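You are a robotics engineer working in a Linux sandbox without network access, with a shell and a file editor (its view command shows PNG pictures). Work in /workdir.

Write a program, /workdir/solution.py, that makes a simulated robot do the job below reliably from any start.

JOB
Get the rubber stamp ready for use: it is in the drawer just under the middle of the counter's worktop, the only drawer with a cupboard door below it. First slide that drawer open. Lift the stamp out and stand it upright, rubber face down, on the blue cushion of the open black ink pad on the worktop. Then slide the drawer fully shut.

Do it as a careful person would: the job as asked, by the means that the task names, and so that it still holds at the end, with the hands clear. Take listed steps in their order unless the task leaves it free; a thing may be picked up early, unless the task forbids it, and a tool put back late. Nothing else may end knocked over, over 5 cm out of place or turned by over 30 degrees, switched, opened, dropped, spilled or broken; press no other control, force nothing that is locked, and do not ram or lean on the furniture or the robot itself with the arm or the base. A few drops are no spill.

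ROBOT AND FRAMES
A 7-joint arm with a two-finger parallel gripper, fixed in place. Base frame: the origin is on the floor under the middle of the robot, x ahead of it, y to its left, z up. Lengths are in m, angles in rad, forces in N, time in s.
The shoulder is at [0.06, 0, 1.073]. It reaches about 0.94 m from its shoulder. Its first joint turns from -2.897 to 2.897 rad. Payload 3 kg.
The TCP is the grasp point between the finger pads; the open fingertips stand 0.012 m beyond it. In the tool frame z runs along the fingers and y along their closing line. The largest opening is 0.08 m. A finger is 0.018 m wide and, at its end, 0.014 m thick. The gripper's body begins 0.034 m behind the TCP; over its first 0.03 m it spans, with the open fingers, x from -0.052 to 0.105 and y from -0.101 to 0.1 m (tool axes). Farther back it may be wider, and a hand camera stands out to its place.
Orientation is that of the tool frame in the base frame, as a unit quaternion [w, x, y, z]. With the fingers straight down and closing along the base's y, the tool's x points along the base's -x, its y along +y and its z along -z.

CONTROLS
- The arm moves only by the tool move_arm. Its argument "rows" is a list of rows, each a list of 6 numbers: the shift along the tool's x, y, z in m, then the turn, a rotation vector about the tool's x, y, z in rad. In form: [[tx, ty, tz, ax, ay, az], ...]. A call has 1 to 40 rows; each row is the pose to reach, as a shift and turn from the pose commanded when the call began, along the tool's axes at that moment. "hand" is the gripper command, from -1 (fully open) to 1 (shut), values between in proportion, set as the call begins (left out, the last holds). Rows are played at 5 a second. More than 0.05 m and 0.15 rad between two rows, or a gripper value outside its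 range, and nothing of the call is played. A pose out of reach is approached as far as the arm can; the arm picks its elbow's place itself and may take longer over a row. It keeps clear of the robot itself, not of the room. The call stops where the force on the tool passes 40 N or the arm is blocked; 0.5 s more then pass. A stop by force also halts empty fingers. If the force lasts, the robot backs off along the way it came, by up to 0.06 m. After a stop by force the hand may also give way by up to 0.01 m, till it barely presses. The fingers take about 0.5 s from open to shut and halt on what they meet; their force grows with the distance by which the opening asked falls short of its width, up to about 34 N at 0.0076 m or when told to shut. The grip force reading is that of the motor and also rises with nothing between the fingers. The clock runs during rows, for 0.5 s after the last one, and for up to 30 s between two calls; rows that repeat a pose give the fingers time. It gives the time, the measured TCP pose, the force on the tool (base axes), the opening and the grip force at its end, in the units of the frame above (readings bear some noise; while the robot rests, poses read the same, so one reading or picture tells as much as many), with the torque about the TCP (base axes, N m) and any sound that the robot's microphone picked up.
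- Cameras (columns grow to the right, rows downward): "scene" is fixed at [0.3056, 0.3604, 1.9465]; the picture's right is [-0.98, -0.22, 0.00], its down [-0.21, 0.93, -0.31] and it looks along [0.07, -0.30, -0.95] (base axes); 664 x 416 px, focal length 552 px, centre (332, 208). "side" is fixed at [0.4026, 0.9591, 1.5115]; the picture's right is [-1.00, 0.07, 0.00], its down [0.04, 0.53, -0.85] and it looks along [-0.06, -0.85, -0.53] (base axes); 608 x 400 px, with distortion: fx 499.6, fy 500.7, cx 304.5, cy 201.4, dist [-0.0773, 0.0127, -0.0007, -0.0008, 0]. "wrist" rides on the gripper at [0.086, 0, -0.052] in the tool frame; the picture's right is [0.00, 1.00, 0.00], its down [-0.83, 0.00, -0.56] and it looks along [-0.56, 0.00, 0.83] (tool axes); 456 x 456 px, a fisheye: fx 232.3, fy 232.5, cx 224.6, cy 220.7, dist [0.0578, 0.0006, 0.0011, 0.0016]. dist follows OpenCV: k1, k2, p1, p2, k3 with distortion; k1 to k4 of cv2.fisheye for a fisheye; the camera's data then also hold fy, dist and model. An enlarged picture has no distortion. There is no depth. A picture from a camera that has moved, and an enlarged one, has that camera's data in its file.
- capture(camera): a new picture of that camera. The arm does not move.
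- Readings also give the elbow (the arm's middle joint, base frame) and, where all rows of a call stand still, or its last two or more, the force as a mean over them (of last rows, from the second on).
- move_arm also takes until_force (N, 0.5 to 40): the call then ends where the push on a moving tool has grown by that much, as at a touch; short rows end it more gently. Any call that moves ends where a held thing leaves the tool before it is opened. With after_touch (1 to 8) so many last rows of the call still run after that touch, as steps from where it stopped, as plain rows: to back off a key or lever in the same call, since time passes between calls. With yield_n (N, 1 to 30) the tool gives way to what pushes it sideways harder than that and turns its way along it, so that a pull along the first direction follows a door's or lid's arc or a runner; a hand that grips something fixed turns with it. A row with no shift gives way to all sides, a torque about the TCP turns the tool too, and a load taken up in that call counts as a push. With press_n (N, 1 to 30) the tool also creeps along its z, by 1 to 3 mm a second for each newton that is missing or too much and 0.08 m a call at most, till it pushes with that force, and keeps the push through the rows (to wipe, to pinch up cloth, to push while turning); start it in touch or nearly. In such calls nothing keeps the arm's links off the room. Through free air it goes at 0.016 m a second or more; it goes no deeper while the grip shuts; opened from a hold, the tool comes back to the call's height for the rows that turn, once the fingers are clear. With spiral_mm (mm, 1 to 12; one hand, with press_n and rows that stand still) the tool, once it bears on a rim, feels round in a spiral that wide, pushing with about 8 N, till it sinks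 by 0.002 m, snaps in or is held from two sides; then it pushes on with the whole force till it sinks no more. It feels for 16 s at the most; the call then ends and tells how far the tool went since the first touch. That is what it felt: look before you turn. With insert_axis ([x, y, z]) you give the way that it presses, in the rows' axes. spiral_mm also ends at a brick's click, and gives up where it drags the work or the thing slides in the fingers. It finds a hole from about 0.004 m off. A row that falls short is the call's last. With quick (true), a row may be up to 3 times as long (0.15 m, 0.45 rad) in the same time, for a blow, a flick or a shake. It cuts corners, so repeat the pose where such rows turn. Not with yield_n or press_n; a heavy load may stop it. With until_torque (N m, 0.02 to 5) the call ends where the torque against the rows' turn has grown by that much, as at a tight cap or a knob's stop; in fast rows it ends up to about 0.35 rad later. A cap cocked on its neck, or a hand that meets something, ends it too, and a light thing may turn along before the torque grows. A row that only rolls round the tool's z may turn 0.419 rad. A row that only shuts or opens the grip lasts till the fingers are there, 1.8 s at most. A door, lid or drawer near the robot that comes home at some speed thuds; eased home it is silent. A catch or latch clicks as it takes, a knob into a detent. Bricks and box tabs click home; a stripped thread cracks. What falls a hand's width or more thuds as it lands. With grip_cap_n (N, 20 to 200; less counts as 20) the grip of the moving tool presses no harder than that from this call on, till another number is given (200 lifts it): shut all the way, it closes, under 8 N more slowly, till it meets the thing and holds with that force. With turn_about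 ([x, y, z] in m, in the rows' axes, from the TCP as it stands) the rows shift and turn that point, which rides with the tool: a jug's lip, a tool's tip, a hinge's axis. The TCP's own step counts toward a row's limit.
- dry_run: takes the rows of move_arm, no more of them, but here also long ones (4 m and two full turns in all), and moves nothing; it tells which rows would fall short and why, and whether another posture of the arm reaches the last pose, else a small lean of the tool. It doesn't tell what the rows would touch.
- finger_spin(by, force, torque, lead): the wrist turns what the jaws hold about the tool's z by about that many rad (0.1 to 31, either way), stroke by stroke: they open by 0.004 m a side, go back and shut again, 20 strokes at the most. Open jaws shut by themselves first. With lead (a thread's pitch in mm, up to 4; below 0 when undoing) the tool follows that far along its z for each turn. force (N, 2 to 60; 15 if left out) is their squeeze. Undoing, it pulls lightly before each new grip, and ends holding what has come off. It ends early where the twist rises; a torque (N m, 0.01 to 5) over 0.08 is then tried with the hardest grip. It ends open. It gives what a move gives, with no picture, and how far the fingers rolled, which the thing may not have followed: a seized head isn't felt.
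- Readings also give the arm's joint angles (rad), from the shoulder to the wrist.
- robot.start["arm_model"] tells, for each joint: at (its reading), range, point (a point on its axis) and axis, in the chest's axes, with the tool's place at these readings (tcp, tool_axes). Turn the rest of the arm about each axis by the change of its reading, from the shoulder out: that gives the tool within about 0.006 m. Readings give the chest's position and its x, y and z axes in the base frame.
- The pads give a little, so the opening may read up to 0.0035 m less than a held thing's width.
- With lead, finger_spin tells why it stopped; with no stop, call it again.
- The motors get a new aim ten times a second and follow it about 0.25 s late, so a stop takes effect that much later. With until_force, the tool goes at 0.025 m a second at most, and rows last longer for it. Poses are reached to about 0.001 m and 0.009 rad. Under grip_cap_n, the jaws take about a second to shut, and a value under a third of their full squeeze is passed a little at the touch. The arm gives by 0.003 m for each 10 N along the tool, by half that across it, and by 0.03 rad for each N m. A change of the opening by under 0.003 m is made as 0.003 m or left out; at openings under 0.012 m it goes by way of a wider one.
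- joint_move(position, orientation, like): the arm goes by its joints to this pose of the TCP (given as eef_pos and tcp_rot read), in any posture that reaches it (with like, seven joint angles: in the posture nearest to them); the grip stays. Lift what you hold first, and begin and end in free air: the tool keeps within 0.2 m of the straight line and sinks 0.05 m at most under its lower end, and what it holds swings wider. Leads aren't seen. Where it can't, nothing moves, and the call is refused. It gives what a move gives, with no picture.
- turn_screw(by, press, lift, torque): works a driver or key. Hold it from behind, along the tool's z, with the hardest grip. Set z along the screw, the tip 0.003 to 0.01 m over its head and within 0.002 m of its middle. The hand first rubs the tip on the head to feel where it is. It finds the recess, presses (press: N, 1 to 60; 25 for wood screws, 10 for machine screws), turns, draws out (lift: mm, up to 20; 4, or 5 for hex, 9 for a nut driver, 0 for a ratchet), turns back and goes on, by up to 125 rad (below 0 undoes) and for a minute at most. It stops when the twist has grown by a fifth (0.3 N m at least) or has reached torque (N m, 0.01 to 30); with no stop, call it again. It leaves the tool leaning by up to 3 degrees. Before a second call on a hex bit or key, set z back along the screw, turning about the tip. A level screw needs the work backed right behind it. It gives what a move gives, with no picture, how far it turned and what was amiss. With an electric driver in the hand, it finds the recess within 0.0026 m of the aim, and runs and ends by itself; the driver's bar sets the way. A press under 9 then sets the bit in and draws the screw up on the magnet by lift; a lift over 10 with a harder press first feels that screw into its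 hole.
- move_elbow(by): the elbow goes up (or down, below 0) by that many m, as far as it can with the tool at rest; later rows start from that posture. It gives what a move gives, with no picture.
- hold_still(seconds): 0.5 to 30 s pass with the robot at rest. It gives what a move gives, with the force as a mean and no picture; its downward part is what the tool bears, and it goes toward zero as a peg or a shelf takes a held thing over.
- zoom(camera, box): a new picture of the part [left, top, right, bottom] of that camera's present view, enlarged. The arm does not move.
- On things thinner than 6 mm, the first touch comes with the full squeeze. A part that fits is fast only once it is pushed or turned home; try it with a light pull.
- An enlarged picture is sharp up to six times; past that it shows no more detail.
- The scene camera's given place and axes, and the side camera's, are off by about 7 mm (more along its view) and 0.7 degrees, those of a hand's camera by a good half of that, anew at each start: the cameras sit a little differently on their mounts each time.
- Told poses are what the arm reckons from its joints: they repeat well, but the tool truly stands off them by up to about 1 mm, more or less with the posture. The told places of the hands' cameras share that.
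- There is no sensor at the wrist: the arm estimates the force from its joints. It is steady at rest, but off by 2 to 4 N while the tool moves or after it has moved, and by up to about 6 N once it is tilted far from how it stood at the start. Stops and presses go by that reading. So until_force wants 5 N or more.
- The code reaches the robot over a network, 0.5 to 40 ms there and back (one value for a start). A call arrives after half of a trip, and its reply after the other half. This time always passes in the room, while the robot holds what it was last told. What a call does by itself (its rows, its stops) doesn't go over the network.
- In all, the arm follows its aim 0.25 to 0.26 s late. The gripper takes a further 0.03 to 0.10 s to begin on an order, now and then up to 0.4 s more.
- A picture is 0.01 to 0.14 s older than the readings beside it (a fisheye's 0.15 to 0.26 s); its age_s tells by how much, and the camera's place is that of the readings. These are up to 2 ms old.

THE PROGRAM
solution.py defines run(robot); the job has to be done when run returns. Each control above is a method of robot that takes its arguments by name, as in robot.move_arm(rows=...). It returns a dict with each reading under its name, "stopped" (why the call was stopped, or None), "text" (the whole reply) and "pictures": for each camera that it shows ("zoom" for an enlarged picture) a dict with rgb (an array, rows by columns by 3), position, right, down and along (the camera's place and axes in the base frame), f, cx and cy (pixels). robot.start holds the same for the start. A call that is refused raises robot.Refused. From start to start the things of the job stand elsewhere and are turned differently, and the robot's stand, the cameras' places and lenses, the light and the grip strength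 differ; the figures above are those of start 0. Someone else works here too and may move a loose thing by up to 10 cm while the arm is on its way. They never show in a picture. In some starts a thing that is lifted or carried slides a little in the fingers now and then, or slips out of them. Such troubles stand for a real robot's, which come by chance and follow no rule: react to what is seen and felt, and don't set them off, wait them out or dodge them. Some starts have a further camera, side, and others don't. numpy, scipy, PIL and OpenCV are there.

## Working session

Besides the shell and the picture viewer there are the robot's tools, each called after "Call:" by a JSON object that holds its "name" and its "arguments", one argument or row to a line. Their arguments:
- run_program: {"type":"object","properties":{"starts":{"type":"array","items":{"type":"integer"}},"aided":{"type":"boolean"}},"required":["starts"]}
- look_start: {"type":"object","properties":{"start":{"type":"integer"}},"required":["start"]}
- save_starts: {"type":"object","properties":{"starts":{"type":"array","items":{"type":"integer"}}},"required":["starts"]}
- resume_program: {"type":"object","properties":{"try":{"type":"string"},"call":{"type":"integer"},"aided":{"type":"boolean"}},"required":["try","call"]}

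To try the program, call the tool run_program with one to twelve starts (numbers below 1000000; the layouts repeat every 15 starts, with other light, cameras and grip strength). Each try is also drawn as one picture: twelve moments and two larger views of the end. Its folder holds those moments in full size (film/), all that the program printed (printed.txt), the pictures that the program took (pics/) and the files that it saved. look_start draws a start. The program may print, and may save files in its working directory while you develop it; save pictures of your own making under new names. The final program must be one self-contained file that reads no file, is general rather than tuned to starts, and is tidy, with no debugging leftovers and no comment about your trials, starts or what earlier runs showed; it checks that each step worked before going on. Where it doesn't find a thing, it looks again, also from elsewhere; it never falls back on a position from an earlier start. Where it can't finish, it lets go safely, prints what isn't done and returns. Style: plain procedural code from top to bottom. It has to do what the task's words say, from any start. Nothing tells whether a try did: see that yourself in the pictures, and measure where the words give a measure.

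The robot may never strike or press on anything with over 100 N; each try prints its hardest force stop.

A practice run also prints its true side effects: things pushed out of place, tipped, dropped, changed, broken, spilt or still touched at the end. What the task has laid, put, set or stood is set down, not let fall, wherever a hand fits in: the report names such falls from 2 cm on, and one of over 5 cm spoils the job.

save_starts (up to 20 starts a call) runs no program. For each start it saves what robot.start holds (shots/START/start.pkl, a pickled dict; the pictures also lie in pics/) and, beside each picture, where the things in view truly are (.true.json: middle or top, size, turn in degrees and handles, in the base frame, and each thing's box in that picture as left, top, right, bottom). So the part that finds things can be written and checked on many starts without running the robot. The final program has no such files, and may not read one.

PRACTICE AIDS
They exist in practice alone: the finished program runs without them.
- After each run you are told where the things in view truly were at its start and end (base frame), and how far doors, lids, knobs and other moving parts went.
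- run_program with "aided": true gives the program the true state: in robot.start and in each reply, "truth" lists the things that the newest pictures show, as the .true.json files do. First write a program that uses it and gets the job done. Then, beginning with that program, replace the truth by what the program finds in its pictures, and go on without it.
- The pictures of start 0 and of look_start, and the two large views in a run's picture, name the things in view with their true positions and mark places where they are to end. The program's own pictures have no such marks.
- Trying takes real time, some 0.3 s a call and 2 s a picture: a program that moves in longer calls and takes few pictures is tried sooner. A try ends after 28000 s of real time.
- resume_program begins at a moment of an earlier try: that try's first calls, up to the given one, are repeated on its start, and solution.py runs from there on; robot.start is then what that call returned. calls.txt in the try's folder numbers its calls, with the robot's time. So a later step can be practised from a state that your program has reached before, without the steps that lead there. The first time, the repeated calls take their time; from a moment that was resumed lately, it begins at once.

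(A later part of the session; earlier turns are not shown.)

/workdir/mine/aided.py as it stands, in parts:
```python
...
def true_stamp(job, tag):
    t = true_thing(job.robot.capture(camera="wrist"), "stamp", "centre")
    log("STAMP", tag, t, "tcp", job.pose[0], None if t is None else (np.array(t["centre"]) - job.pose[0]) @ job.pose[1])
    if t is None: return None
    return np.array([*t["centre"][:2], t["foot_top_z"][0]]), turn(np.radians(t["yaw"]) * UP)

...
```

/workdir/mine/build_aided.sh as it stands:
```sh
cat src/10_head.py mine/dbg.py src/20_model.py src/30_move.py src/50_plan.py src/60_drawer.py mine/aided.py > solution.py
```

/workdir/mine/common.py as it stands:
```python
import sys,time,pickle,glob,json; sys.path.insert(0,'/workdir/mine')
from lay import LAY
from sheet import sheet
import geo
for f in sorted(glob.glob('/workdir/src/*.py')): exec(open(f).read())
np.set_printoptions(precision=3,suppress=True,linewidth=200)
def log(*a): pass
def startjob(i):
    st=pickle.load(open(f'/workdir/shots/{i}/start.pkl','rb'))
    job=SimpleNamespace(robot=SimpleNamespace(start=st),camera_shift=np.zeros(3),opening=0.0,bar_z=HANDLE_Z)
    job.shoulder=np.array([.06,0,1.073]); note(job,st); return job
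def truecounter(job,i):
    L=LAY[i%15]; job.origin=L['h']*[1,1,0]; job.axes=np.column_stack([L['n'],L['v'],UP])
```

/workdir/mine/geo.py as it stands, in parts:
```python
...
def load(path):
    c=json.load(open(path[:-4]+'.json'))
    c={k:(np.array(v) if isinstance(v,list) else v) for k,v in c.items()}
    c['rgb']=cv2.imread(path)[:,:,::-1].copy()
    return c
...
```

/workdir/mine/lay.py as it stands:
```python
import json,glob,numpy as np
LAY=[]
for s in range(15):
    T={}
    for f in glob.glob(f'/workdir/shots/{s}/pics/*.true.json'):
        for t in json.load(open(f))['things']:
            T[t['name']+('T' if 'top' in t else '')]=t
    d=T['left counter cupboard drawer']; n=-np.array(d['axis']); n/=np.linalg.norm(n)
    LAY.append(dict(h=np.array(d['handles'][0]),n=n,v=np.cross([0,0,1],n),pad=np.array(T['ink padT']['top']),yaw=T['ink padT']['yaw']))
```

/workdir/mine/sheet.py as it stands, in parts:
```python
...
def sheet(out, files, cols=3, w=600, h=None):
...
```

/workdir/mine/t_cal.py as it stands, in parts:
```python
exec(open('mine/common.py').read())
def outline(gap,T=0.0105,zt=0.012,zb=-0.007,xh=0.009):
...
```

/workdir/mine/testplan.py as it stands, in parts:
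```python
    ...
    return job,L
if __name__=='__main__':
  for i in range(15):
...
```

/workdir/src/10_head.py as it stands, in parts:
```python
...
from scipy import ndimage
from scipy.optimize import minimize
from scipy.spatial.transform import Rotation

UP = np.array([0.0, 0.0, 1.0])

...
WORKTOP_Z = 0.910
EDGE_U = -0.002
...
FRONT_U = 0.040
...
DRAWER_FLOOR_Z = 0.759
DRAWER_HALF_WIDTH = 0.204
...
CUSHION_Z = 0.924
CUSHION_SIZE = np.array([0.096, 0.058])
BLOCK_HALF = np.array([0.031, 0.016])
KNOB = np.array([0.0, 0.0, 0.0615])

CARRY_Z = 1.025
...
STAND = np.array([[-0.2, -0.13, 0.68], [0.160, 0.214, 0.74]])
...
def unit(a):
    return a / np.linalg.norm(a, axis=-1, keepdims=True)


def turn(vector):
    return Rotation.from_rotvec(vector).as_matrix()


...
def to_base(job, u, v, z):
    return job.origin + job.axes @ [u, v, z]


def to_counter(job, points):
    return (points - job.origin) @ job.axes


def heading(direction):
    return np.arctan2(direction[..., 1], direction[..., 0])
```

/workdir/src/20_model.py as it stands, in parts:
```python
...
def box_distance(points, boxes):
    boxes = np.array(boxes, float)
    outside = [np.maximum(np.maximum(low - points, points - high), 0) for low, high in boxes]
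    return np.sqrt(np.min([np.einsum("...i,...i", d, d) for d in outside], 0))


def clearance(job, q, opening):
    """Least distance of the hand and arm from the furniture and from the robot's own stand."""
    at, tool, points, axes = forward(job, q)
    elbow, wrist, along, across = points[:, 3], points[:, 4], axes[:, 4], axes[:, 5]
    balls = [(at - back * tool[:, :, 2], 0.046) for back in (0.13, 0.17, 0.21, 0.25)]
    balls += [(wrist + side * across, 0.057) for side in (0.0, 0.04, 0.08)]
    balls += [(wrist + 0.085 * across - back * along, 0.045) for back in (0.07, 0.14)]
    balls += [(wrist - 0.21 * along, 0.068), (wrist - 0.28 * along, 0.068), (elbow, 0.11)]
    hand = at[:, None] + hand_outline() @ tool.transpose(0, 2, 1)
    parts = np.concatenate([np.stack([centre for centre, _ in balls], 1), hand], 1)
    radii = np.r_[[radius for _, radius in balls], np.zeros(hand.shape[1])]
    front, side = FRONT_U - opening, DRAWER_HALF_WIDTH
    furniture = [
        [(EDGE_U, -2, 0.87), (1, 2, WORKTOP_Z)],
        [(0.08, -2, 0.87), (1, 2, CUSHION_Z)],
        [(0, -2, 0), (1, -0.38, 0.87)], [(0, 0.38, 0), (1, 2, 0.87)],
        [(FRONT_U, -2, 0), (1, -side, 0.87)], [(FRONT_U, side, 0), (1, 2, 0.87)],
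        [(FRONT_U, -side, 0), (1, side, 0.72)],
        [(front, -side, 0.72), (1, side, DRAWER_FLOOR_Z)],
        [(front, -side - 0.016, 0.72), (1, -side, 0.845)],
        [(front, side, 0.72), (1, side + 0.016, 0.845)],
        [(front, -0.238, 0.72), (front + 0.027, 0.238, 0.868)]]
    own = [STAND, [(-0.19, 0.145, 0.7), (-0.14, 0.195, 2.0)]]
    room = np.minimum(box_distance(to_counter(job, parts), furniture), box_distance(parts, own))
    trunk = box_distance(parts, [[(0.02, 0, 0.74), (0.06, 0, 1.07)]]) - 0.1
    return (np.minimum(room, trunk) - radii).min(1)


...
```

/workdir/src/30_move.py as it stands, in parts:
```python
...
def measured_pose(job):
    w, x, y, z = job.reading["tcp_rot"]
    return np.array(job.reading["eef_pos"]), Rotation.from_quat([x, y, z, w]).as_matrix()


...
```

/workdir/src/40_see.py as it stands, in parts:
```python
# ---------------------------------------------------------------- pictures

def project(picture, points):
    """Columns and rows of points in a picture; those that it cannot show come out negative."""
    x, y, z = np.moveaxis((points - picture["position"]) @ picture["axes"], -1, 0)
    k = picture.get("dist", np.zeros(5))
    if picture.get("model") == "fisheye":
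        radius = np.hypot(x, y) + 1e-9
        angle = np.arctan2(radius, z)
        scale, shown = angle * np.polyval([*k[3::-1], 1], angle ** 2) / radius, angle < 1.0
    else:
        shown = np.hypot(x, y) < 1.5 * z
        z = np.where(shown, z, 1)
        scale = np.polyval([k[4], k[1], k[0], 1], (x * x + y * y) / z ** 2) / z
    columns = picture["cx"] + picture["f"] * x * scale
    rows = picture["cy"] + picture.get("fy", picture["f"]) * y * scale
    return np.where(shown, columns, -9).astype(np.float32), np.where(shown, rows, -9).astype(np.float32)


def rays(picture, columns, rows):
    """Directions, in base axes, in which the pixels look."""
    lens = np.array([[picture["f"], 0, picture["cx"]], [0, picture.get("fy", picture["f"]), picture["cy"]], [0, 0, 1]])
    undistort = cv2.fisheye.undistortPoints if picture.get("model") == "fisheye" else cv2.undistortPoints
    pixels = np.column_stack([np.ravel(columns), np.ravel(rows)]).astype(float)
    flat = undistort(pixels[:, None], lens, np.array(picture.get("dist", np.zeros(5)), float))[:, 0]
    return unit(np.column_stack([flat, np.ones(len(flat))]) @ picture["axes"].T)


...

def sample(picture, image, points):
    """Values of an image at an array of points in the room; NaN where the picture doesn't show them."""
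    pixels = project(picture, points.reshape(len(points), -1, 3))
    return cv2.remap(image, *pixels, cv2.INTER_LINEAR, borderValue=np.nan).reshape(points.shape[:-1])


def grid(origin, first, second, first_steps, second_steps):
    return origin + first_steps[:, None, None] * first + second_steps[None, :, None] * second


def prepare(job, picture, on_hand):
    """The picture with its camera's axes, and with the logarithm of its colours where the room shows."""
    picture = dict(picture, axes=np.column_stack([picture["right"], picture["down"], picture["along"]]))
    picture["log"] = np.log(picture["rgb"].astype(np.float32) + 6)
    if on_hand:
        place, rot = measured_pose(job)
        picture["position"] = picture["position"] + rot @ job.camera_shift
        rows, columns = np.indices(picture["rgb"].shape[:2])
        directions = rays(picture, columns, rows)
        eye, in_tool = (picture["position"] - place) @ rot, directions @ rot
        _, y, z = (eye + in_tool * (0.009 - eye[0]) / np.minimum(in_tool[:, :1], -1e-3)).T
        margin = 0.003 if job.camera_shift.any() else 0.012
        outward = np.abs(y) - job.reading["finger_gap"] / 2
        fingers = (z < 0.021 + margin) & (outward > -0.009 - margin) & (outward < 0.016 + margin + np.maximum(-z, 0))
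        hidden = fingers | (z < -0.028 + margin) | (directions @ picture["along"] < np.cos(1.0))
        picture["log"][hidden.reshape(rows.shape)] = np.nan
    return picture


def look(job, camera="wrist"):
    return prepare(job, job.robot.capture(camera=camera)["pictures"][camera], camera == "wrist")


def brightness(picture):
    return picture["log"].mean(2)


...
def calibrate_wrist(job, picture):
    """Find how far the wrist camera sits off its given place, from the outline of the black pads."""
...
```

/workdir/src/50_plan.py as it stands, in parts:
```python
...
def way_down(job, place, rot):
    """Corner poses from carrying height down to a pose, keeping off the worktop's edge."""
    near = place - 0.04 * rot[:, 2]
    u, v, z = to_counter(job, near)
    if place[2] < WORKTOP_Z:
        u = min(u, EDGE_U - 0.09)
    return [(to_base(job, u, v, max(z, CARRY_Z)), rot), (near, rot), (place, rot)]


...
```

View /workdir/mine/a.png

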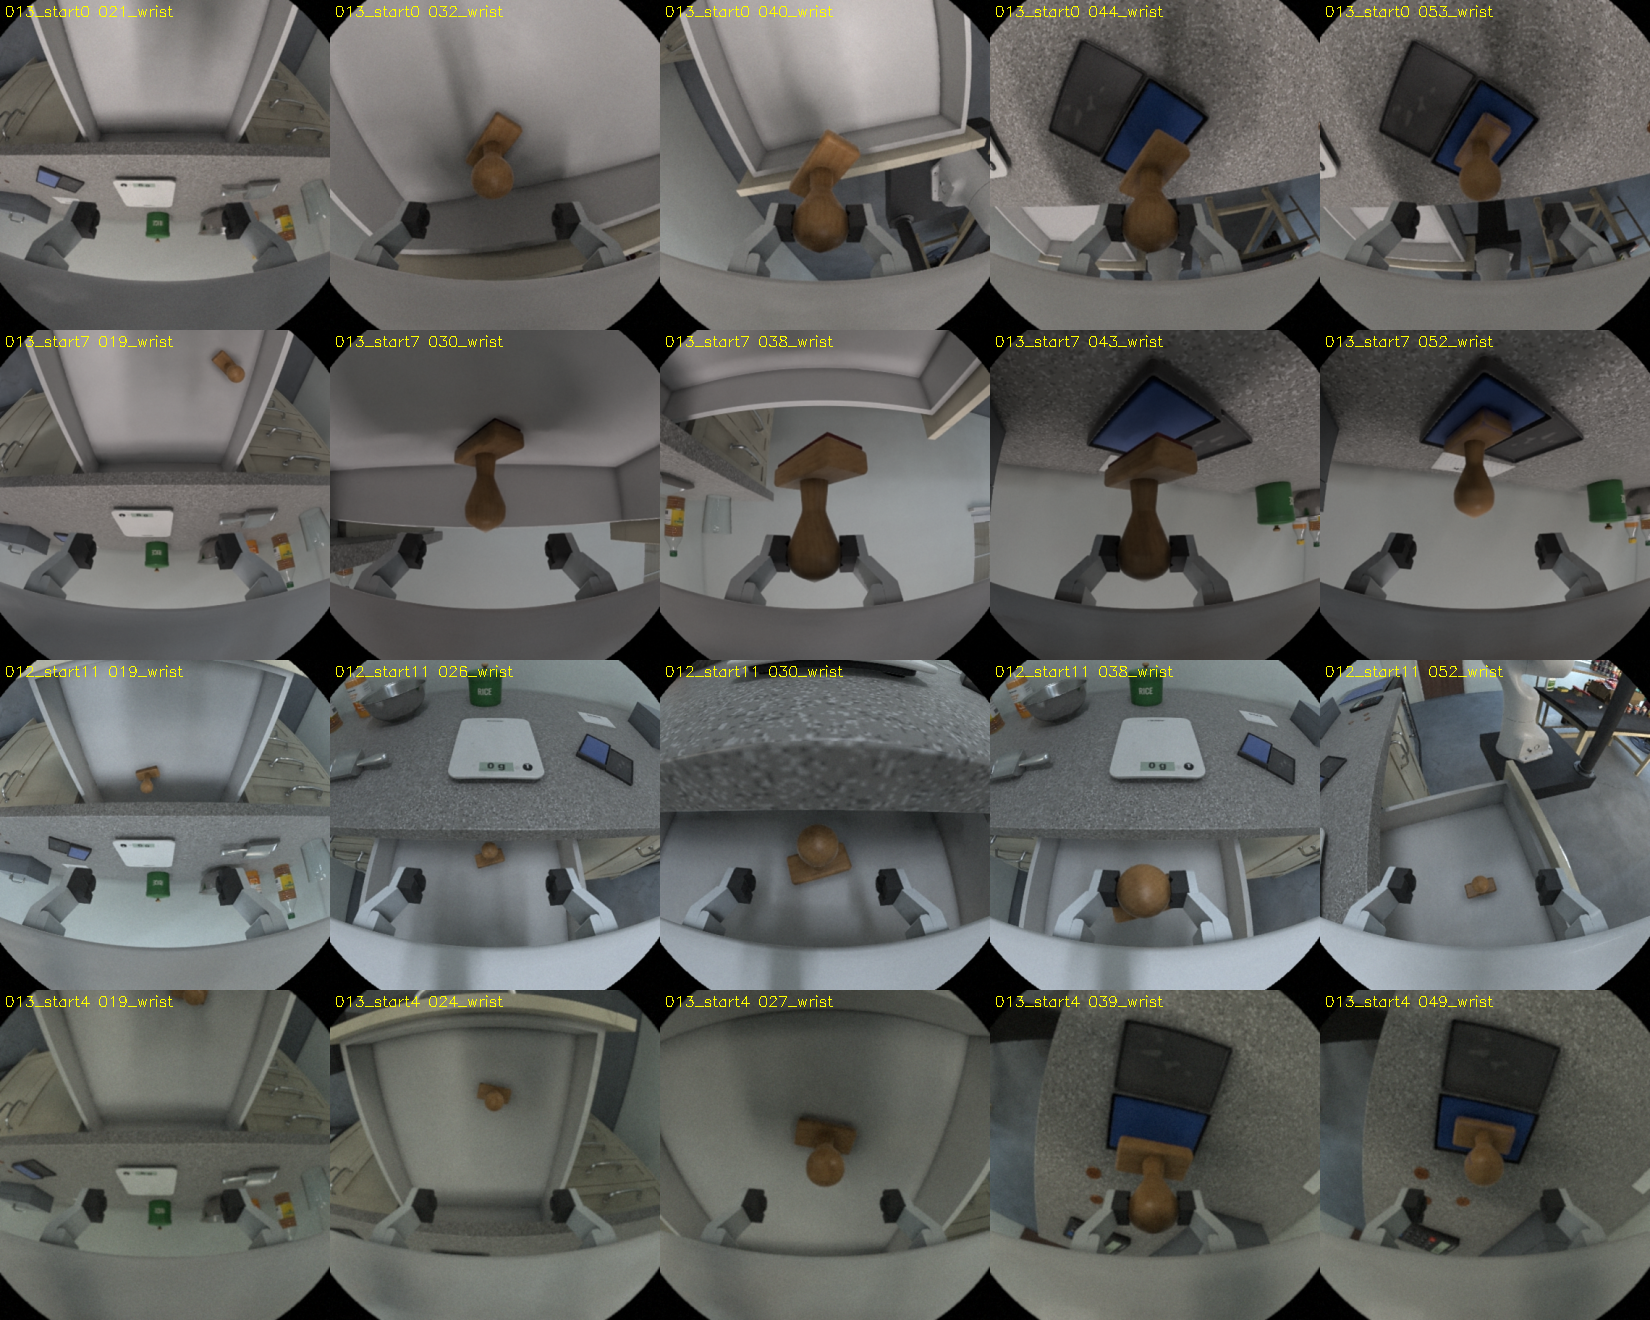

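```bash
cd /workdir && python3 - <<'E'
s=open('src/10_head.py').read()
s=s.replace("from scipy.optimize import minimize\n","from scipy.optimize import least_squares\n")
s=s.replace("from scipy.spatial.transform import Rotation\n","from scipy.spatial.transform import Rotation\nfrom scipy.special import expit\n")
s=s.replace('''BLOCK_HALF = np.array([0.031, 0.016])
KNOB = np.array([0.0, 0.0, 0.0615])
''','''RUBBER_HALF = np.array([0.029, 0.014])
BLOCK_MIDDLE, BLOCK_HALF = 0.0105 * UP, np.array([0.031, 0.016, 0.0075])
STEM_Z = np.linspace(0.02, 0.062, 12)
STEM_RADII = np.interp(STEM_Z, [0.02, 0.034, 0.062], [0.008, 0.007, 0.0155])
KNOB, STAMP_MIDDLE = 0.062 * UP, 0.034 * UP
''')
open('src/10_head.py','w').write(s)

s=open('src/20_model.py').read()
a=s.index("    front, side = FRONT_U - opening, DRAWER_HALF_WIDTH"); b=s.index("    own = [STAND")
body=s[a:b]
s=s[:a]+s[b:]
s=s.replace("to_counter(job, parts), furniture)","to_counter(job, parts), furniture(opening))")
s=s.replace("def clearance(job, q, opening):",'def furniture(opening):\n    """Boxes, in the counter\'s frame, of the worktop with its flat things, the cabinet and the drawer."""\n'+body.replace("    furniture = [","    return [")+"\n\ndef clearance(job, q, opening):")
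open('src/20_model.py','w').write(s)

s=open('src/40_see.py').read()
a=s.index("def rays(picture"); b=s.index("def sample(")
s=s[:a]+'''def pixel_rays(picture):
    """The direction, in base axes, in which each pixel looks."""
    lens = np.array([[picture["f"], 0, picture["cx"]], [0, picture.get("fy", picture["f"]), picture["cy"]], [0, 0, 1]])
    undistort = cv2.fisheye.undistortPoints if picture.get("model") == "fisheye" else cv2.undistortPoints
    pixels = np.indices(picture["rgb"].shape[:2], float)[::-1].reshape(2, -1).T.copy()
    flat = undistort(pixels[:, None], lens, np.array(picture.get("dist", np.zeros(5)), float))[:, 0]
    return unit(np.column_stack([flat, np.ones(len(flat))]) @ picture["axes"].T).reshape(picture["rgb"].shape)


'''+s[b:]
a=s.index("def prepare("); b=s.index("def look(")
s=s[:a]+'''def prepare(job, picture, on_hand):
    """The picture with its rays, and with the logarithm of its colours wherever the hand isn't in the way."""
    picture = dict(picture, axes=np.column_stack([picture["right"], picture["down"], picture["along"]]))
    picture["rays"] = pixel_rays(picture)
    picture["log"] = np.log(picture["rgb"].astype(np.float32) + 6)
    if on_hand:
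        place, rot = measured_pose(job)
        picture["position"] = picture["position"] + rot @ job.camera_shift
        eye, rays = (picture["position"] - place) @ rot, picture["rays"] @ rot
        _, y, z = np.moveaxis(eye + rays * (0.009 - eye[0]) / np.minimum(rays[..., :1], -1e-3), -1, 0)
        outward = np.abs(y) - job.reading["finger_gap"] / 2
        fingers = (z < 0.013) & (outward > -0.12 * np.abs(y)) & (outward < 0.016 + np.maximum(-z, 0))
        picture["log"][fingers | (z < -0.028) | (picture["rays"] @ picture["along"] < np.cos(1.0))] = np.nan
    return picture


'''+s[b:]
s=s.replace('''def brightness(picture):''','''def tint(picture, weights):
    """A contrast between the colours, counted from what is usual in the picture."""
    contrast = picture["log"] @ np.float32(weights)
    return contrast - np.nanmedian(contrast)


def brightness(picture):''')
open('src/40_see.py','w').write(s)
E
cat > src/45_things.py <<'E'
# ---------------------------------------------------------------- finding the cushion and the stamp

def match_rectangle(evidence, step, yaws):
    """Best cell, yaw and merit for a cushion in a map of +1 (blue), -1 (not blue) and 0 (hidden)."""
    reach = np.arange(-int(0.068 / step), int(0.068 / step) + 1) * step
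    cells, best = grid(0, *np.eye(3)[:2], reach, reach), (None, 0, -1)
    for yaw in yaws:
        outside = (np.abs(cells @ turn(yaw * UP))[..., :2] - CUSHION_SIZE / 2).max(2)
        inside, rim = np.clip(0.5 - outside / step, 0, 1), np.clip(0.5 - (outside - 0.009) / step, 0, 1)
        kernel = (2 * inside - rim) / rim.sum()
        agreeing = cv2.filter2D(evidence, -1, kernel, borderType=cv2.BORDER_CONSTANT)
        known = cv2.filter2D(np.abs(evidence), -1, np.abs(kernel), borderType=cv2.BORDER_CONSTANT)
        blue = cv2.filter2D(evidence.clip(0), -1, inside / inside.sum(), borderType=cv2.BORDER_CONSTANT)
        merit = (agreeing + 0.1) / (known + 0.1) * np.minimum(blue / 0.25, 1) + 0.02 * blue
        if merit.max() > best[2]:
            best = np.unravel_index(merit.argmax(), merit.shape), yaw, merit.max()
    return best


def see_cushion(job, picture):
    """The middle and yaw of a blue rectangle of the cushion's size on the worktop, or None."""
    evidence = np.clip((tint(picture, [-1, 0, 1]) - 0.3) / 0.08, -1, 1)
    evidence[cv2.dilate(np.uint8(wood(picture) > 0.3), np.ones((5, 5))) > 0] = 0
    middle, yaw = to_base(job, 0.3, -0.1, CUSHION_Z), 0.0
    for step, half_u, half_v, turns in (0.004, 0.36, 0.9, range(-90, 90, 6)), (0.001, 0.085, 0.085, range(-6, 7)):
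        points = grid(middle, *job.axes.T[:2], np.arange(-half_u, half_u, step), np.arange(-half_v, half_v, step))
        cell, yaw, merit = match_rectangle(np.nan_to_num(sample(picture, evidence, points)), step, yaw + np.radians(turns))
        middle = points[cell]
    log("cushion", middle, np.degrees(yaw + heading(job.axes[:, 0])), float(merit))  #DBG
    return (middle, yaw + heading(job.axes[:, 0])) if merit > 0.8 else None


def wood(picture):
    """How surely each pixel has the orange-brown of the stamp, from 0 to 1."""
    return np.clip((tint(picture, [1, -0.3, -0.7]) - 0.25) / 0.3, 0, 1)


def silhouette(picture, rays, stamp, blur):
    """How fully the stamp, at this pose, would cover each of the rays."""
    eye, rays = (picture["position"] - stamp[0]) @ stamp[1], rays @ stamp[1]
    balls = np.outer(STEM_Z, UP) - eye
    stem = np.sqrt(np.abs((balls ** 2).sum(1) - (rays @ balls.T) ** 2)) - STEM_RADII
    normals = unit(np.cross(rays[:, None], np.eye(3)) + 1e-9)
    block = np.abs(normals @ (BLOCK_MIDDLE - eye)) - np.abs(normals) @ BLOCK_HALF
    return expit(-np.minimum(stem.min(1), block.max(1)) / blur)


def rays_around(job, picture, middle):
    """Rays that pass near a point unhindered, how much wood each shows, and their spacing there."""
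    distance = np.linalg.norm(middle - picture["position"])
    stride = max(int(0.0015 * picture["f"] / distance), 1)
    rays, shown = picture["rays"][::stride, ::stride], wood(picture)[::stride, ::stride]
    near = np.linalg.norm(rays - unit(middle - picture["position"]), axis=2) < 0.065 / distance
    rays, shown = rays[near], shown[near]
    on_the_way = picture["position"] + rays[:, None] * np.linspace(0, distance, 40)[:, None]
    blocked = box_distance(to_counter(job, on_the_way), furniture(job.opening)) < 0.002
    free = ~(blocked & (on_the_way[..., 2] > middle[2] + 0.02)).any(1) & np.isfinite(shown)
    return rays[free], shown[free], stride * distance / picture["f"]


def fit_stamp(picture, view, guess, slack):
    """The pose near the guess that best covers the wood in view, and the share that overlaps.

    slack tells by how much the knob may be off along x, y, z, and the stamp turned about them."""
    rays, shown, spacing = view

    def pose(change):
        rot = turn(change[3:] * slack[3:]) @ guess[1]
        return guess[0] + guess[1] @ KNOB + change[:3] * slack[:3] - rot @ KNOB, rot

    def misfit(change, blur):
        return np.r_[(silhouette(picture, rays, pose(change), blur) - shown) * spacing / 0.003, change]

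    change = np.zeros(6)
    for blur in 0.002, 0.3 * spacing:
        change = least_squares(misfit, change, args=(blur,), ftol=1e-3, max_nfev=20).x
    cover = silhouette(picture, rays, pose(change), 0.3 * spacing)
    least = 0.0009 / spacing ** 2
    return pose(change), np.minimum(cover, shown).sum() / max(np.maximum(cover, shown).sum(), least)


def resting(rot, middle, level):
    """The pose of the stamp, turned like this, that rests on a level under the given middle."""
    lowest = min(rot[2] @ BLOCK_MIDDLE - np.abs(rot[2]) @ BLOCK_HALF, rot[2] @ KNOB - STEM_RADII[-1], 0)
    return np.r_[(middle - rot @ STAMP_MIDDLE)[:2], level - lowest], rot


def supports(job, point, level):
    u, v, _ = to_counter(job, point)
    if level > DRAWER_FLOOR_Z:
        return EDGE_U < u < 0.6 and abs(v) < 0.9
    return FRONT_U + 0.027 < u + job.opening < 0.5 and abs(v) < DRAWER_HALF_WIDTH


def see_stamp(job, picture):
    """The pose of the stamp where it stands or lies, in the drawer or on the worktop, or None."""
    labels, count = ndimage.label(cv2.dilate(np.uint8(wood(picture) > 0.5), np.ones((3, 3))))
    sizes = np.bincount(labels.ravel())
    postures = [np.eye(3), turn([np.pi / 2, 0, 0]), turn([0, np.radians(109), 0])]
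    found, best = None, 0.62
    for label, level in product(np.argsort(-sizes[1:])[:12] + 1, (DRAWER_FLOOR_Z, WORKTOP_Z, CUSHION_Z)):
        ray = unit(picture["rays"][labels == label].mean(0))
        reach = lambda z: (z - picture["position"][2]) / min(ray[2], -0.05)
        middle = picture["position"] + ray * reach(level + 0.025)
        area = sizes[label] * (reach(level + 0.025) / picture["f"]) ** 2
        if not (supports(job, middle, level) and 0.0008 < area < 0.008):
            continue
        view = rays_around(job, picture, middle)
        slack = np.array([0.02, 0.02, 0.0003, 0.005, 0.005, 1] if level == DRAWER_FLOOR_Z else [0.02, 0.02, 0.002, 0.04, 0.04, 1])
        for posture in postures:
            height = (resting(posture, middle, level)[0] + posture @ STAMP_MIDDLE)[2]
            guesses = [resting(turn(yaw * UP) @ posture, picture["position"] + ray * reach(height), level)
                       for yaw in np.radians(range(0, 360, 15))]
            guess = min(guesses, key=lambda g: np.abs(silhouette(picture, view[0], g, 0.002) - view[1]).sum())
            pose, overlap = fit_stamp(picture, view, guess, slack)
            log("  fit", label, level, pose[0] + pose[1] @ KNOB, pose[1][:, 2], overlap)  #DBG
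            if overlap > best:
                found, best = pose, overlap
    log("stamp", found and found[0] + found[1] @ KNOB, found and found[1][:, 2], found and np.degrees(heading(found[1][:, 0])), float(best))  #DBG
    return found
E
cat > mine/t_stamp.py <<'E'
exec(open('mine/common.py').read())
import re,ast
def runjob(run):
    i=int(run.split('start')[1]); job=startjob(i); truecounter(job,i)
    calibrate_wrist(job,job.robot.start['pictures']['wrist']); return job
def wristpic(job,f,gap):
    c=geo.load(f); A=np.column_stack([c['right'],c['down'],c['along']])
    s=job.robot.start; w=s['pictures']['wrist']; job.reading=s; p0,r0=measured_pose(job)
    A0=np.column_stack([w['right'],w['down'],w['along']])
    rot=Rotation.from_matrix(A@A0.T@r0); R=rot.as_matrix(); place=c['position']-R@((w['position']-p0)@r0)
    x,y,z,ww=rot.as_quat(); job.reading=dict(eef_pos=place,tcp_rot=[ww,x,y,z],finger_gap=gap); job.pose=measured_pose(job)
    return prepare(job,c,True)
if __name__=='__main__':
  for run in sys.argv[1:]:
    job=runjob(run); L=[l for l in open(run+'/log.txt') if l.startswith('STAMP')]
    job.opening=float([l for l in open(run+'/log.txt') if l.startswith('slide')][0].split()[1])
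    F=sorted(glob.glob(run+'/pics/*wrist.png'))[1:]; pad=LAY[int(run.split('start')[1])%15]
    print(run,job.camera_shift)
    for l,f in zip(L,F):
        tag=l.split()[1]
        if 'None' in l.split()[2]: continue
        T=ast.literal_eval(l[l.index('{'):l.index('}')+1]); held=tag in('gripped','lifted','carried','over','down')
        p=wristpic(job,f,0.03 if held else 0.08); t=time.time()
        true=(np.array([*T['centre'][:2],T['foot_top_z'][0]]),turn(np.radians(T['yaw'])*UP))
        out=''
        if tag in('gripped','down','lifted'): continue
        if held:
            guess=(true[0]+[.003,-.003,.002],turn([.08,-.08,.15])@true[1])
            pose,o=fit_stamp(p,rays_around(job,p,guess[0]+guess[1]@STAMP_MIDDLE),guess,np.array([.004,.004,.004,.15,.15,.3])); out='iou %.2f'%o
        else:
            got=[]; log=lambda *a: got.append(a)
            pose=see_stamp(job,p); out='iou %.2f next %.2f'%(got[-1][-1],([0,0]+sorted(g[-1] for g in got[:-1]))[-2])
        if pose is not None:
            out+=' knob %s foot %s tilt %.1f yaw %.1f'%(np.round(1000*(pose[0]+pose[1]@KNOB-true[0]-KNOB),1),np.round(1000*(pose[0]-true[0])),np.degrees(np.arccos(pose[1][2,2])),(np.degrees(heading(pose[1][:,0]))-T['yaw']+90)%180-90)
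        else: out+=' NONE'
        t=time.time()-t
        got=[]; log=lambda *a: got.append(a); c=see_cushion(job,p)
        print('  %-8s'%tag,out,'%.1fs'%t,'| pad %.2f'%got[-1][-1], '' if c is None else '%s %.0f'%(np.round(1000*(c[0]-pad['pad'])[:2]),(np.degrees(c[1])-pad['yaw']+90)%180-90))
E
python3 mine/t_stamp.py runs/013_start0 runs/013_start7 runs/012_start11 runs/013_start4
```

```text
runs/013_start0 [-0.005  0.001  0.001]
  first    iou 0.62 next 0.00 NONE 0.0s | pad 1.00 [-1. -1.] 0
  hover    iou 0.69 next 0.53 knob [-0.   1.  -0.1] foot [-0.  1. -0.] tilt 0.2 yaw 6.7 1.2s | pad 0.00 
  near     iou 0.76 next 0.64 knob [ 0.5 -0.4 -0.2] foot [ 0. -0. -0.] tilt 0.1 yaw 7.1 0.8s | pad 0.00 
  carried  iou 0.78 knob [-3.9  0.1 -6.8] foot [-6. -1. -7.] tilt 2.0 yaw 4.6 0.2s | pad 0.91 [5. 0.] -2
  over     iou 0.79 knob [-4.1  0.3 -6.7] foot [-6. -0. -7.] tilt 1.9 yaw 3.8 0.3s | pad 0.92 [5. 1.] -1
  left     iou 0.68 next 0.66 knob [-13.4   2.7 -15.5] foot [-16.   4. -15.] tilt 2.7 yaw 19.2 5.8s | pad 0.78 
runs/013_start7 [-0.003  0.005 -0.001]
  first    iou 0.90 next 0.90 knob [640.4 290.6 120.1] foot [689. 324. 202.] tilt 109.0 yaw -21.2 0.9s | pad 0.01 
  hover    iou 0.86 next 0.77 knob [ 1.6  1.6 -0. ] foot [ 2.  2. -0.] tilt 0.1 yaw 9.2 1.8s | pad 0.00 
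  near     iou 0.73 next 0.60 knob [ 0.4  8.6 -0.3] foot [ 0.  9. -0.] tilt 0.0 yaw 12.6 1.3s | pad 0.00 
  carried  iou 0.63 knob [ 5.6  3.  -3.4] foot [ 9.  8. -3.] tilt 5.2 yaw 10.4 0.4s | pad 0.88 [0. 0.] -1
  over     iou 0.61 knob [ 5.8  2.3 -4.2] foot [ 9.  7. -4.] tilt 5.6 yaw 10.9 0.4s | pad 0.94 [-2. -2.] -1
  left     iou 0.67 next 0.64 knob [19.6 10.4 -3.3] foot [18. 10. -3.] tilt 2.1 yaw 27.8 10.6s | pad 0.84 [-2. -1.] -1
runs/012_start11 [-0.002  0.005  0.002]
  first    iou 0.87 next 0.82 knob [470.1 501.3 119.4] foot [424. 466. 203.] tilt 110.2 yaw -63.2 0.7s | pad 0.93 [1. 1.] 4
  hover    iou 0.81 next 0.79 knob [481.8 487.  103.4] foot [520. 532. 183.] tilt 106.9 yaw -72.4 1.2s | pad 0.86 [-5.  4.] -2
  near     iou 0.66 next 0.49 knob [-0.2  0.2 -0.2] foot [-0.  0. -0.] tilt 0.2 yaw 6.5 1.0s | pad 0.00 
  carried  iou 0.76 knob [ 0.2 -1.5 -5. ] foot [-7. -2. -5.] tilt 7.1 yaw -1.1 0.6s | pad 0.75 
  over     iou 0.78 knob [ 0.2 -1.5 -4.9] foot [-9. -2. -4.] tilt 8.4 yaw -1.8 0.6s | pad 0.00 
  left     iou 0.62 next 0.40 NONE 1.2s | pad 0.82 [  -7. -743.] 35
  hover    iou 0.71 next 0.55 knob [ 1.1  1.6 -0.1] foot [ 1.  2. -0.] tilt 0.2 yaw 7.3 1.2s | pad 0.00 
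  near     iou 0.78 next 0.70 knob [ 2.9  1.9 -0.2] foot [ 3.  2. -0.] tilt 0.1 yaw 7.2 0.8s | pad 0.00 
  carried  iou 0.81 knob [ 3.4 -0.5 -6.9] foot [ 8.  1. -7.] tilt 4.8 yaw 4.5 0.3s | pad 0.89 [-4. -1.] 0
  over     iou 0.82 knob [ 3.7 -1.2 -6.1] foot [ 9. -0. -6.] tilt 4.7 yaw 4.5 0.2s | pad 0.90 [-4. -1.] 0
  left     iou 0.81 next 0.78 knob [ 11.1  -2.  -14.6] foot [ 11.  -1. -15.] tilt 1.3 yaw 6.5 5.6s | pad 0.82 [-3. -1.] 0
runs/013_start4 [ 0.001 -0.001 -0.008]
  first    iou 0.73 next 0.63 knob [-3.4  3.  -0. ] foot [-3.  3. -0.] tilt 0.0 yaw -13.1 0.9s | pad 0.89 [6. 5.] 1
  hover    iou 0.66 next 0.51 knob [ 1.6  1.5 -0.1] foot [ 2.  1. -0.] tilt 0.2 yaw -5.9 1.3s | pad 0.00 
  near     iou 0.73 next 0.68 knob [-0.5  0.2 -0.2] foot [-1.  0. -0.] tilt 0.1 yaw -7.0 0.7s | pad 0.00 
  carried  iou 0.81 knob [-6.6 -1.7 -8.8] foot [-7. -1. -9.] tilt 0.6 yaw 0.0 0.6s | pad 0.93 [2. 3.] 0
  over     iou 0.82 knob [-6.9 -2.2 -8.6] foot [-7. -1. -9.] tilt 0.7 yaw -0.7 0.4s | pad 0.92 [4. 2.] 1
  left     iou 0.76 next 0.70 knob [-10.9  -4.1 -15.5] foot [-11.  -2. -15.] tilt 2.1 yaw -2.7 6.8s | pad 0.78 
```

```bash
cd /workdir && cat > mine/t_over.py <<'E'
exec(open('mine/t_stamp.py').read().split("if __name__")[0])
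ims=[]
for run,idx in (('runs/013_start0',(2,5,8)),('runs/013_start7',(2,5,8)),('runs/013_start4',(2,5,8))):
    job=runjob(run); L=[l for l in open(run+'/log.txt') if l.startswith('STAMP')]
    F=sorted(glob.glob(run+'/pics/*wrist.png'))[1:]
    for k in idx:
        l,f=L[k],F[k]; T=ast.literal_eval(l[l.index('{'):l.index('}')+1])
        p=wristpic(job,f,0.03 if k==5 else 0.08)
        true=(np.array([*T['centre'][:2],T['foot_top_z'][0]]),turn(np.radians(T['yaw'])*UP))
        S=silhouette(p,p['rays'].reshape(-1,3),true,0.0002).reshape(456,456)
        c,r=project(p,true[0]+STAMP_MIDDLE); c,r=int(c),int(r)
        W=wood(p); m=np.dstack([np.nan_to_num(W,nan=0),S,np.isnan(W)*.6])*255
        cr=lambda a:a[max(r-110,0):r+120,c-85:c+85]
        ims.append(np.hstack([cr(p['rgb']),cr(m).astype(np.uint8)])[:,:,::-1].copy())
sheet('mine/a.png',ims,3,560,380)
E
python3 mine/t_over.py
```

```text
(no output)
```

View /workdir/mine/a.png

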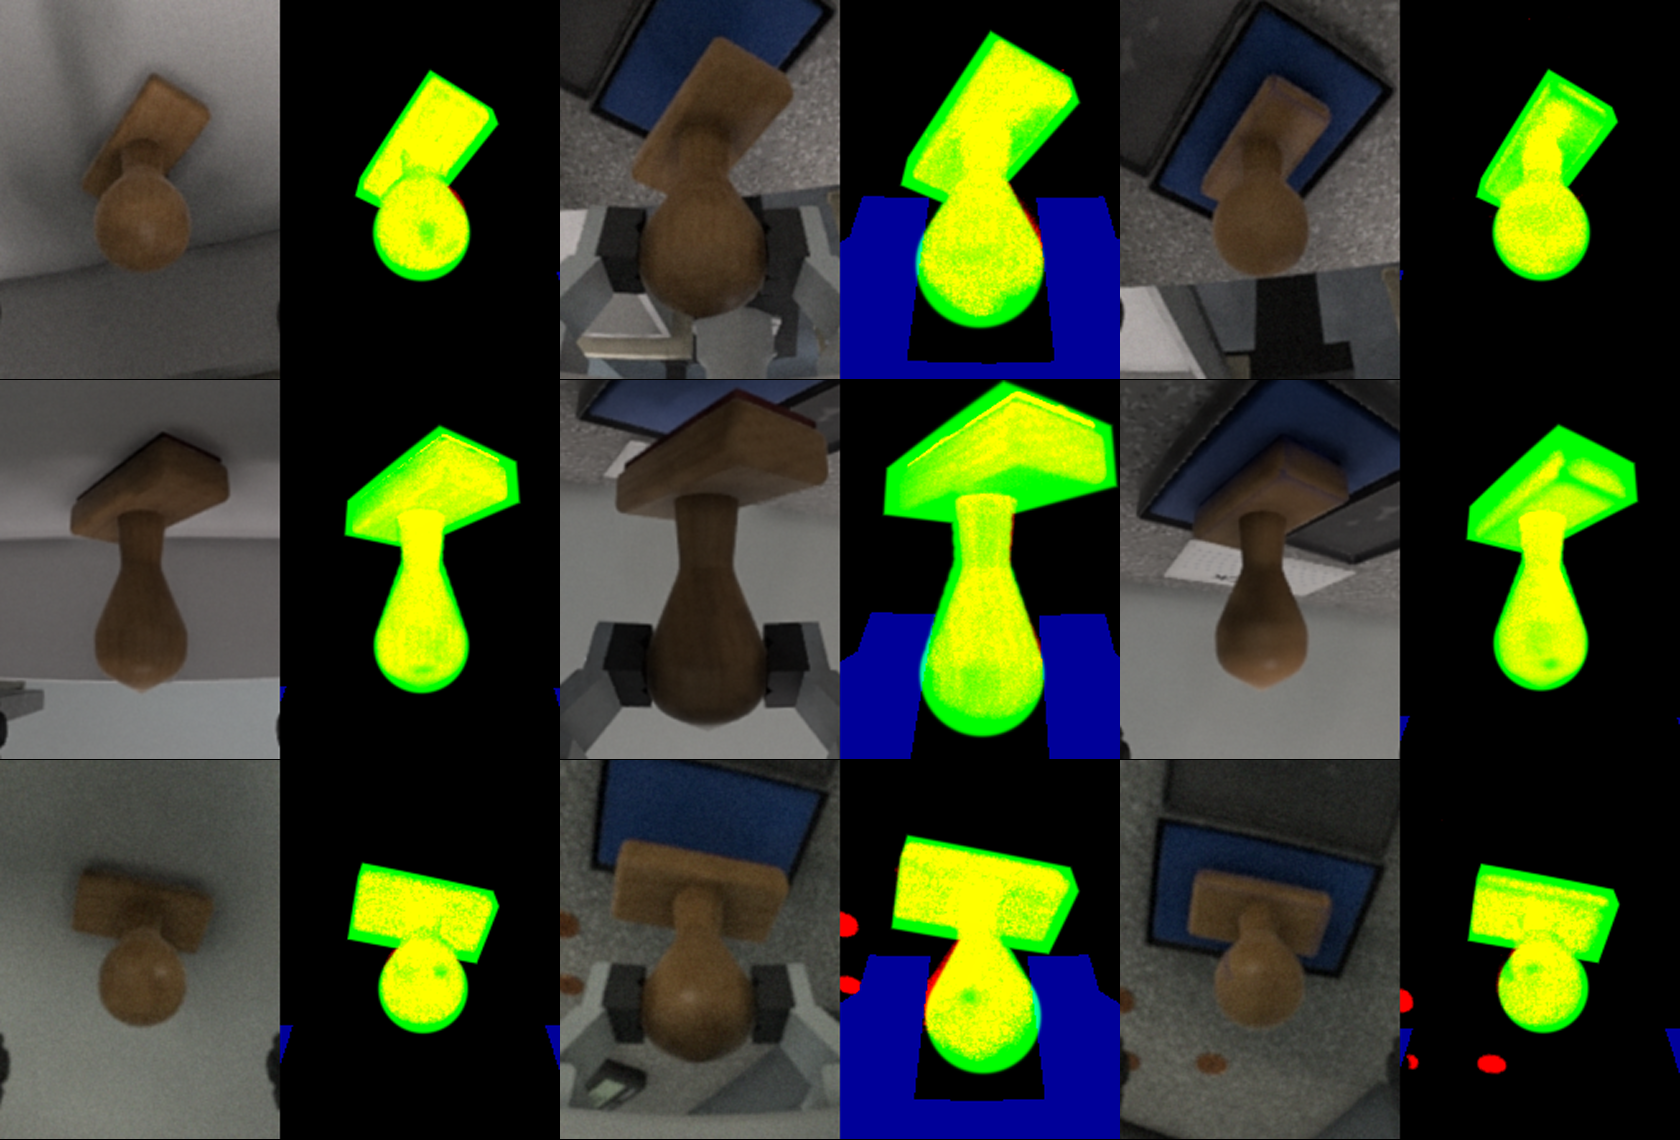

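```bash
cd /workdir && cat > mine/t_col.py <<'E'
exec(open('mine/t_stamp.py').read().split("if __name__")[0])
D=[]
for run in sorted(glob.glob('runs/013_start*'))+['runs/012_start11']:
    job=runjob(run); L=[l for l in open(run+'/log.txt') if l.startswith('STAMP')]
    job.opening=float([l for l in open(run+'/log.txt') if l.startswith('slide')][0].split()[1])
    F=sorted(glob.glob(run+'/pics/*wrist.png'))[1:]
    I,O=[],[]
    for l,f in zip(L,F):
        tag=l.split()[1]
        if 'None' in l.split()[2] or tag in('gripped','down','over'): continue
        T=ast.literal_eval(l[l.index('{'):l.index('}')+1]); held=tag in('lifted','carried')
        p=wristpic(job,f,0.03 if held else 0.08)
        true=(np.array([*T['centre'][:2],T['foot_top_z'][0]]),turn(np.radians(T['yaw'])*UP))
        D.append((run,tag,f,true,held))
        S=silhouette(p,p['rays'].reshape(-1,3),true,0.002).reshape(456,456)
        C=np.dstack([cv2.GaussianBlur(tint(p,w),(0,0),0.8) for w in([1,-1,0],[0,1,-1])])
        ok=np.isfinite(C).all(2); I.append(C[ok&(S>.85)]); O.append(C[ok&(S<.15)&(S>1e-5)])
    I,O=np.vstack(I),np.vstack(O)
    for w in([1,0],[1,.3],[1,.7]): print(run[5:],w,'in',np.percentile(I@w,[1,5,25,50]).round(2),'out',np.percentile(O@w,[50,90,97,99]).round(2),end=' | ')
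    print()
pickle.dump(D,open('mine/stampdata.pkl','wb'))
E
python3 mine/t_col.py
```

```text
013_start0 [1, 0] in [0.17 0.2  0.24 0.26] out [-0.01  0.01  0.03  0.04] | 013_start0 [1, 0.3] in [0.22 0.27 0.35 0.37] out [-0.    0.01  0.06  0.07] | 013_start0 [1, 0.7] in [0.28 0.36 0.49 0.53] out [-0.    0.02  0.1   0.11] | 
013_start1 [1, 0] in [0.18 0.22 0.25 0.27] out [-0.    0.01  0.02  0.03] | 013_start1 [1, 0.3] in [0.23 0.31 0.35 0.38] out [-0.    0.01  0.02  0.03] | 013_start1 [1, 0.7] in [0.29 0.42 0.49 0.53] out [-0.    0.01  0.02  0.03] | 
013_start2 [1, 0] in [-0.    0.09  0.22  0.24] out [-0.01  0.01  0.01  0.01] | 013_start2 [1, 0.3] in [0.01 0.12 0.32 0.35] out [-0.01  0.    0.01  0.01] | 013_start2 [1, 0.7] in [0.02 0.17 0.44 0.49] out [-0.01  0.01  0.01  0.02] | 
013_start3 [1, 0] in [0.03 0.18 0.24 0.26] out [-0.    0.01  0.02  0.02] | 013_start3 [1, 0.3] in [0.04 0.24 0.34 0.38] out [-0.01  0.01  0.02  0.02] | 013_start3 [1, 0.7] in [0.06 0.32 0.48 0.53] out [-0.01  0.01  0.02  0.02] | 
013_start4 [1, 0] in [0.14 0.21 0.25 0.27] out [-0.    0.01  0.03  0.15] | 013_start4 [1, 0.3] in [0.18 0.29 0.35 0.38] out [-0.    0.01  0.03  0.18] | 013_start4 [1, 0.7] in [0.23 0.39 0.49 0.53] out [-0.01  0.02  0.03  0.22] | 
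013_start5 [1, 0] in [0.16 0.19 0.23 0.24] out [-0.01  0.01  0.01  0.02] | 013_start5 [1, 0.3] in [0.22 0.27 0.33 0.36] out [-0.01  0.    0.01  0.02] | 013_start5 [1, 0.7] in [0.3  0.38 0.47 0.51] out [-0.01  0.    0.01  0.02] | 
013_start6 [1, 0] in [0.05 0.19 0.25 0.26] out [-0.    0.    0.01  0.01] | 013_start6 [1, 0.3] in [0.06 0.26 0.35 0.38] out [-0.    0.    0.01  0.01] | 013_start6 [1, 0.7] in [0.08 0.35 0.49 0.53] out [-0.    0.    0.01  0.01] | 
013_start7 [1, 0] in [0.11 0.16 0.23 0.25] out [-0.01  0.02  0.04  0.05] | 013_start7 [1, 0.3] in [0.13 0.21 0.32 0.36] out [-0.01  0.02  0.04  0.05] | 013_start7 [1, 0.7] in [0.11 0.27 0.44 0.5 ] out [-0.01  0.02  0.05  0.08] | 
012_start11 [1, 0] in [0.12 0.2  0.24 0.26] out [-0.    0.01  0.02  0.03] | 012_start11 [1, 0.3] in [0.17 0.27 0.35 0.38] out [-0.    0.01  0.02  0.03] | 012_start11 [1, 0.7] in [0.22 0.36 0.48 0.53] out [-0.01  0.02  0.03  0.04] | 
```

```bash
cd /workdir && python3 - <<'E'
s=open('src/45_things.py').read()
s=s.replace("return np.clip((tint(picture, [1, -0.3, -0.7]) - 0.25) / 0.3, 0, 1)","return np.clip((tint(picture, [1, -0.7, -0.3]) - 0.1) / 0.12, 0, 1)")
open('src/45_things.py','w').write(s)
E
cat > mine/t_shape.py <<'E'
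exec(open('mine/t_stamp.py').read().split("if __name__")[0])
D=pickle.load(open('mine/stampdata.pkl','rb')); V=[]; jobs={}
for run,tag,f,true,held in D:
    if tag in('first','hover'): continue
    if run not in jobs: jobs[run]=runjob(run); jobs[run].opening=0.35 if run.endswith('11') else .46
    job=jobs[run]; p=wristpic(job,f,0.03 if held else 0.08)
    V.append(({'position':p['position']},rays_around(job,p,true[0]+STAMP_MIDDLE),true))
def setm(x):
    global BLOCK_MIDDLE,BLOCK_HALF,STEM_Z,STEM_RADII
    x=x/1000; BLOCK_HALF=np.array([x[0],x[1],(x[3]-x[2])/2]); BLOCK_MIDDLE=(x[2]+x[3])/2*UP
    STEM_Z=np.linspace(0.02,x[4],12); STEM_RADII=np.interp(STEM_Z,[.02,.034,.05,x[4]],x[5:9])
def res(x):
    setm(x); return np.concatenate([(silhouette(p,v[0],t,0.0006)-v[1])*v[2]*100 for p,v,t in V])
x0=np.array([31,16,3,18,62,8,7,12,15.5]); r=least_squares(res,x0,diff_step=1e-3,max_nfev=15)
print(len(V),r.x,(res(x0)**2).sum(),(res(r.x)**2).sum())
E
python3 mine/t_shape.py
```

```text
41 [29.82  13.607  4.955 15.862 59.224  8.428  6.576 11.639 15.564] 126.21469296578312 49.49027140342997
```

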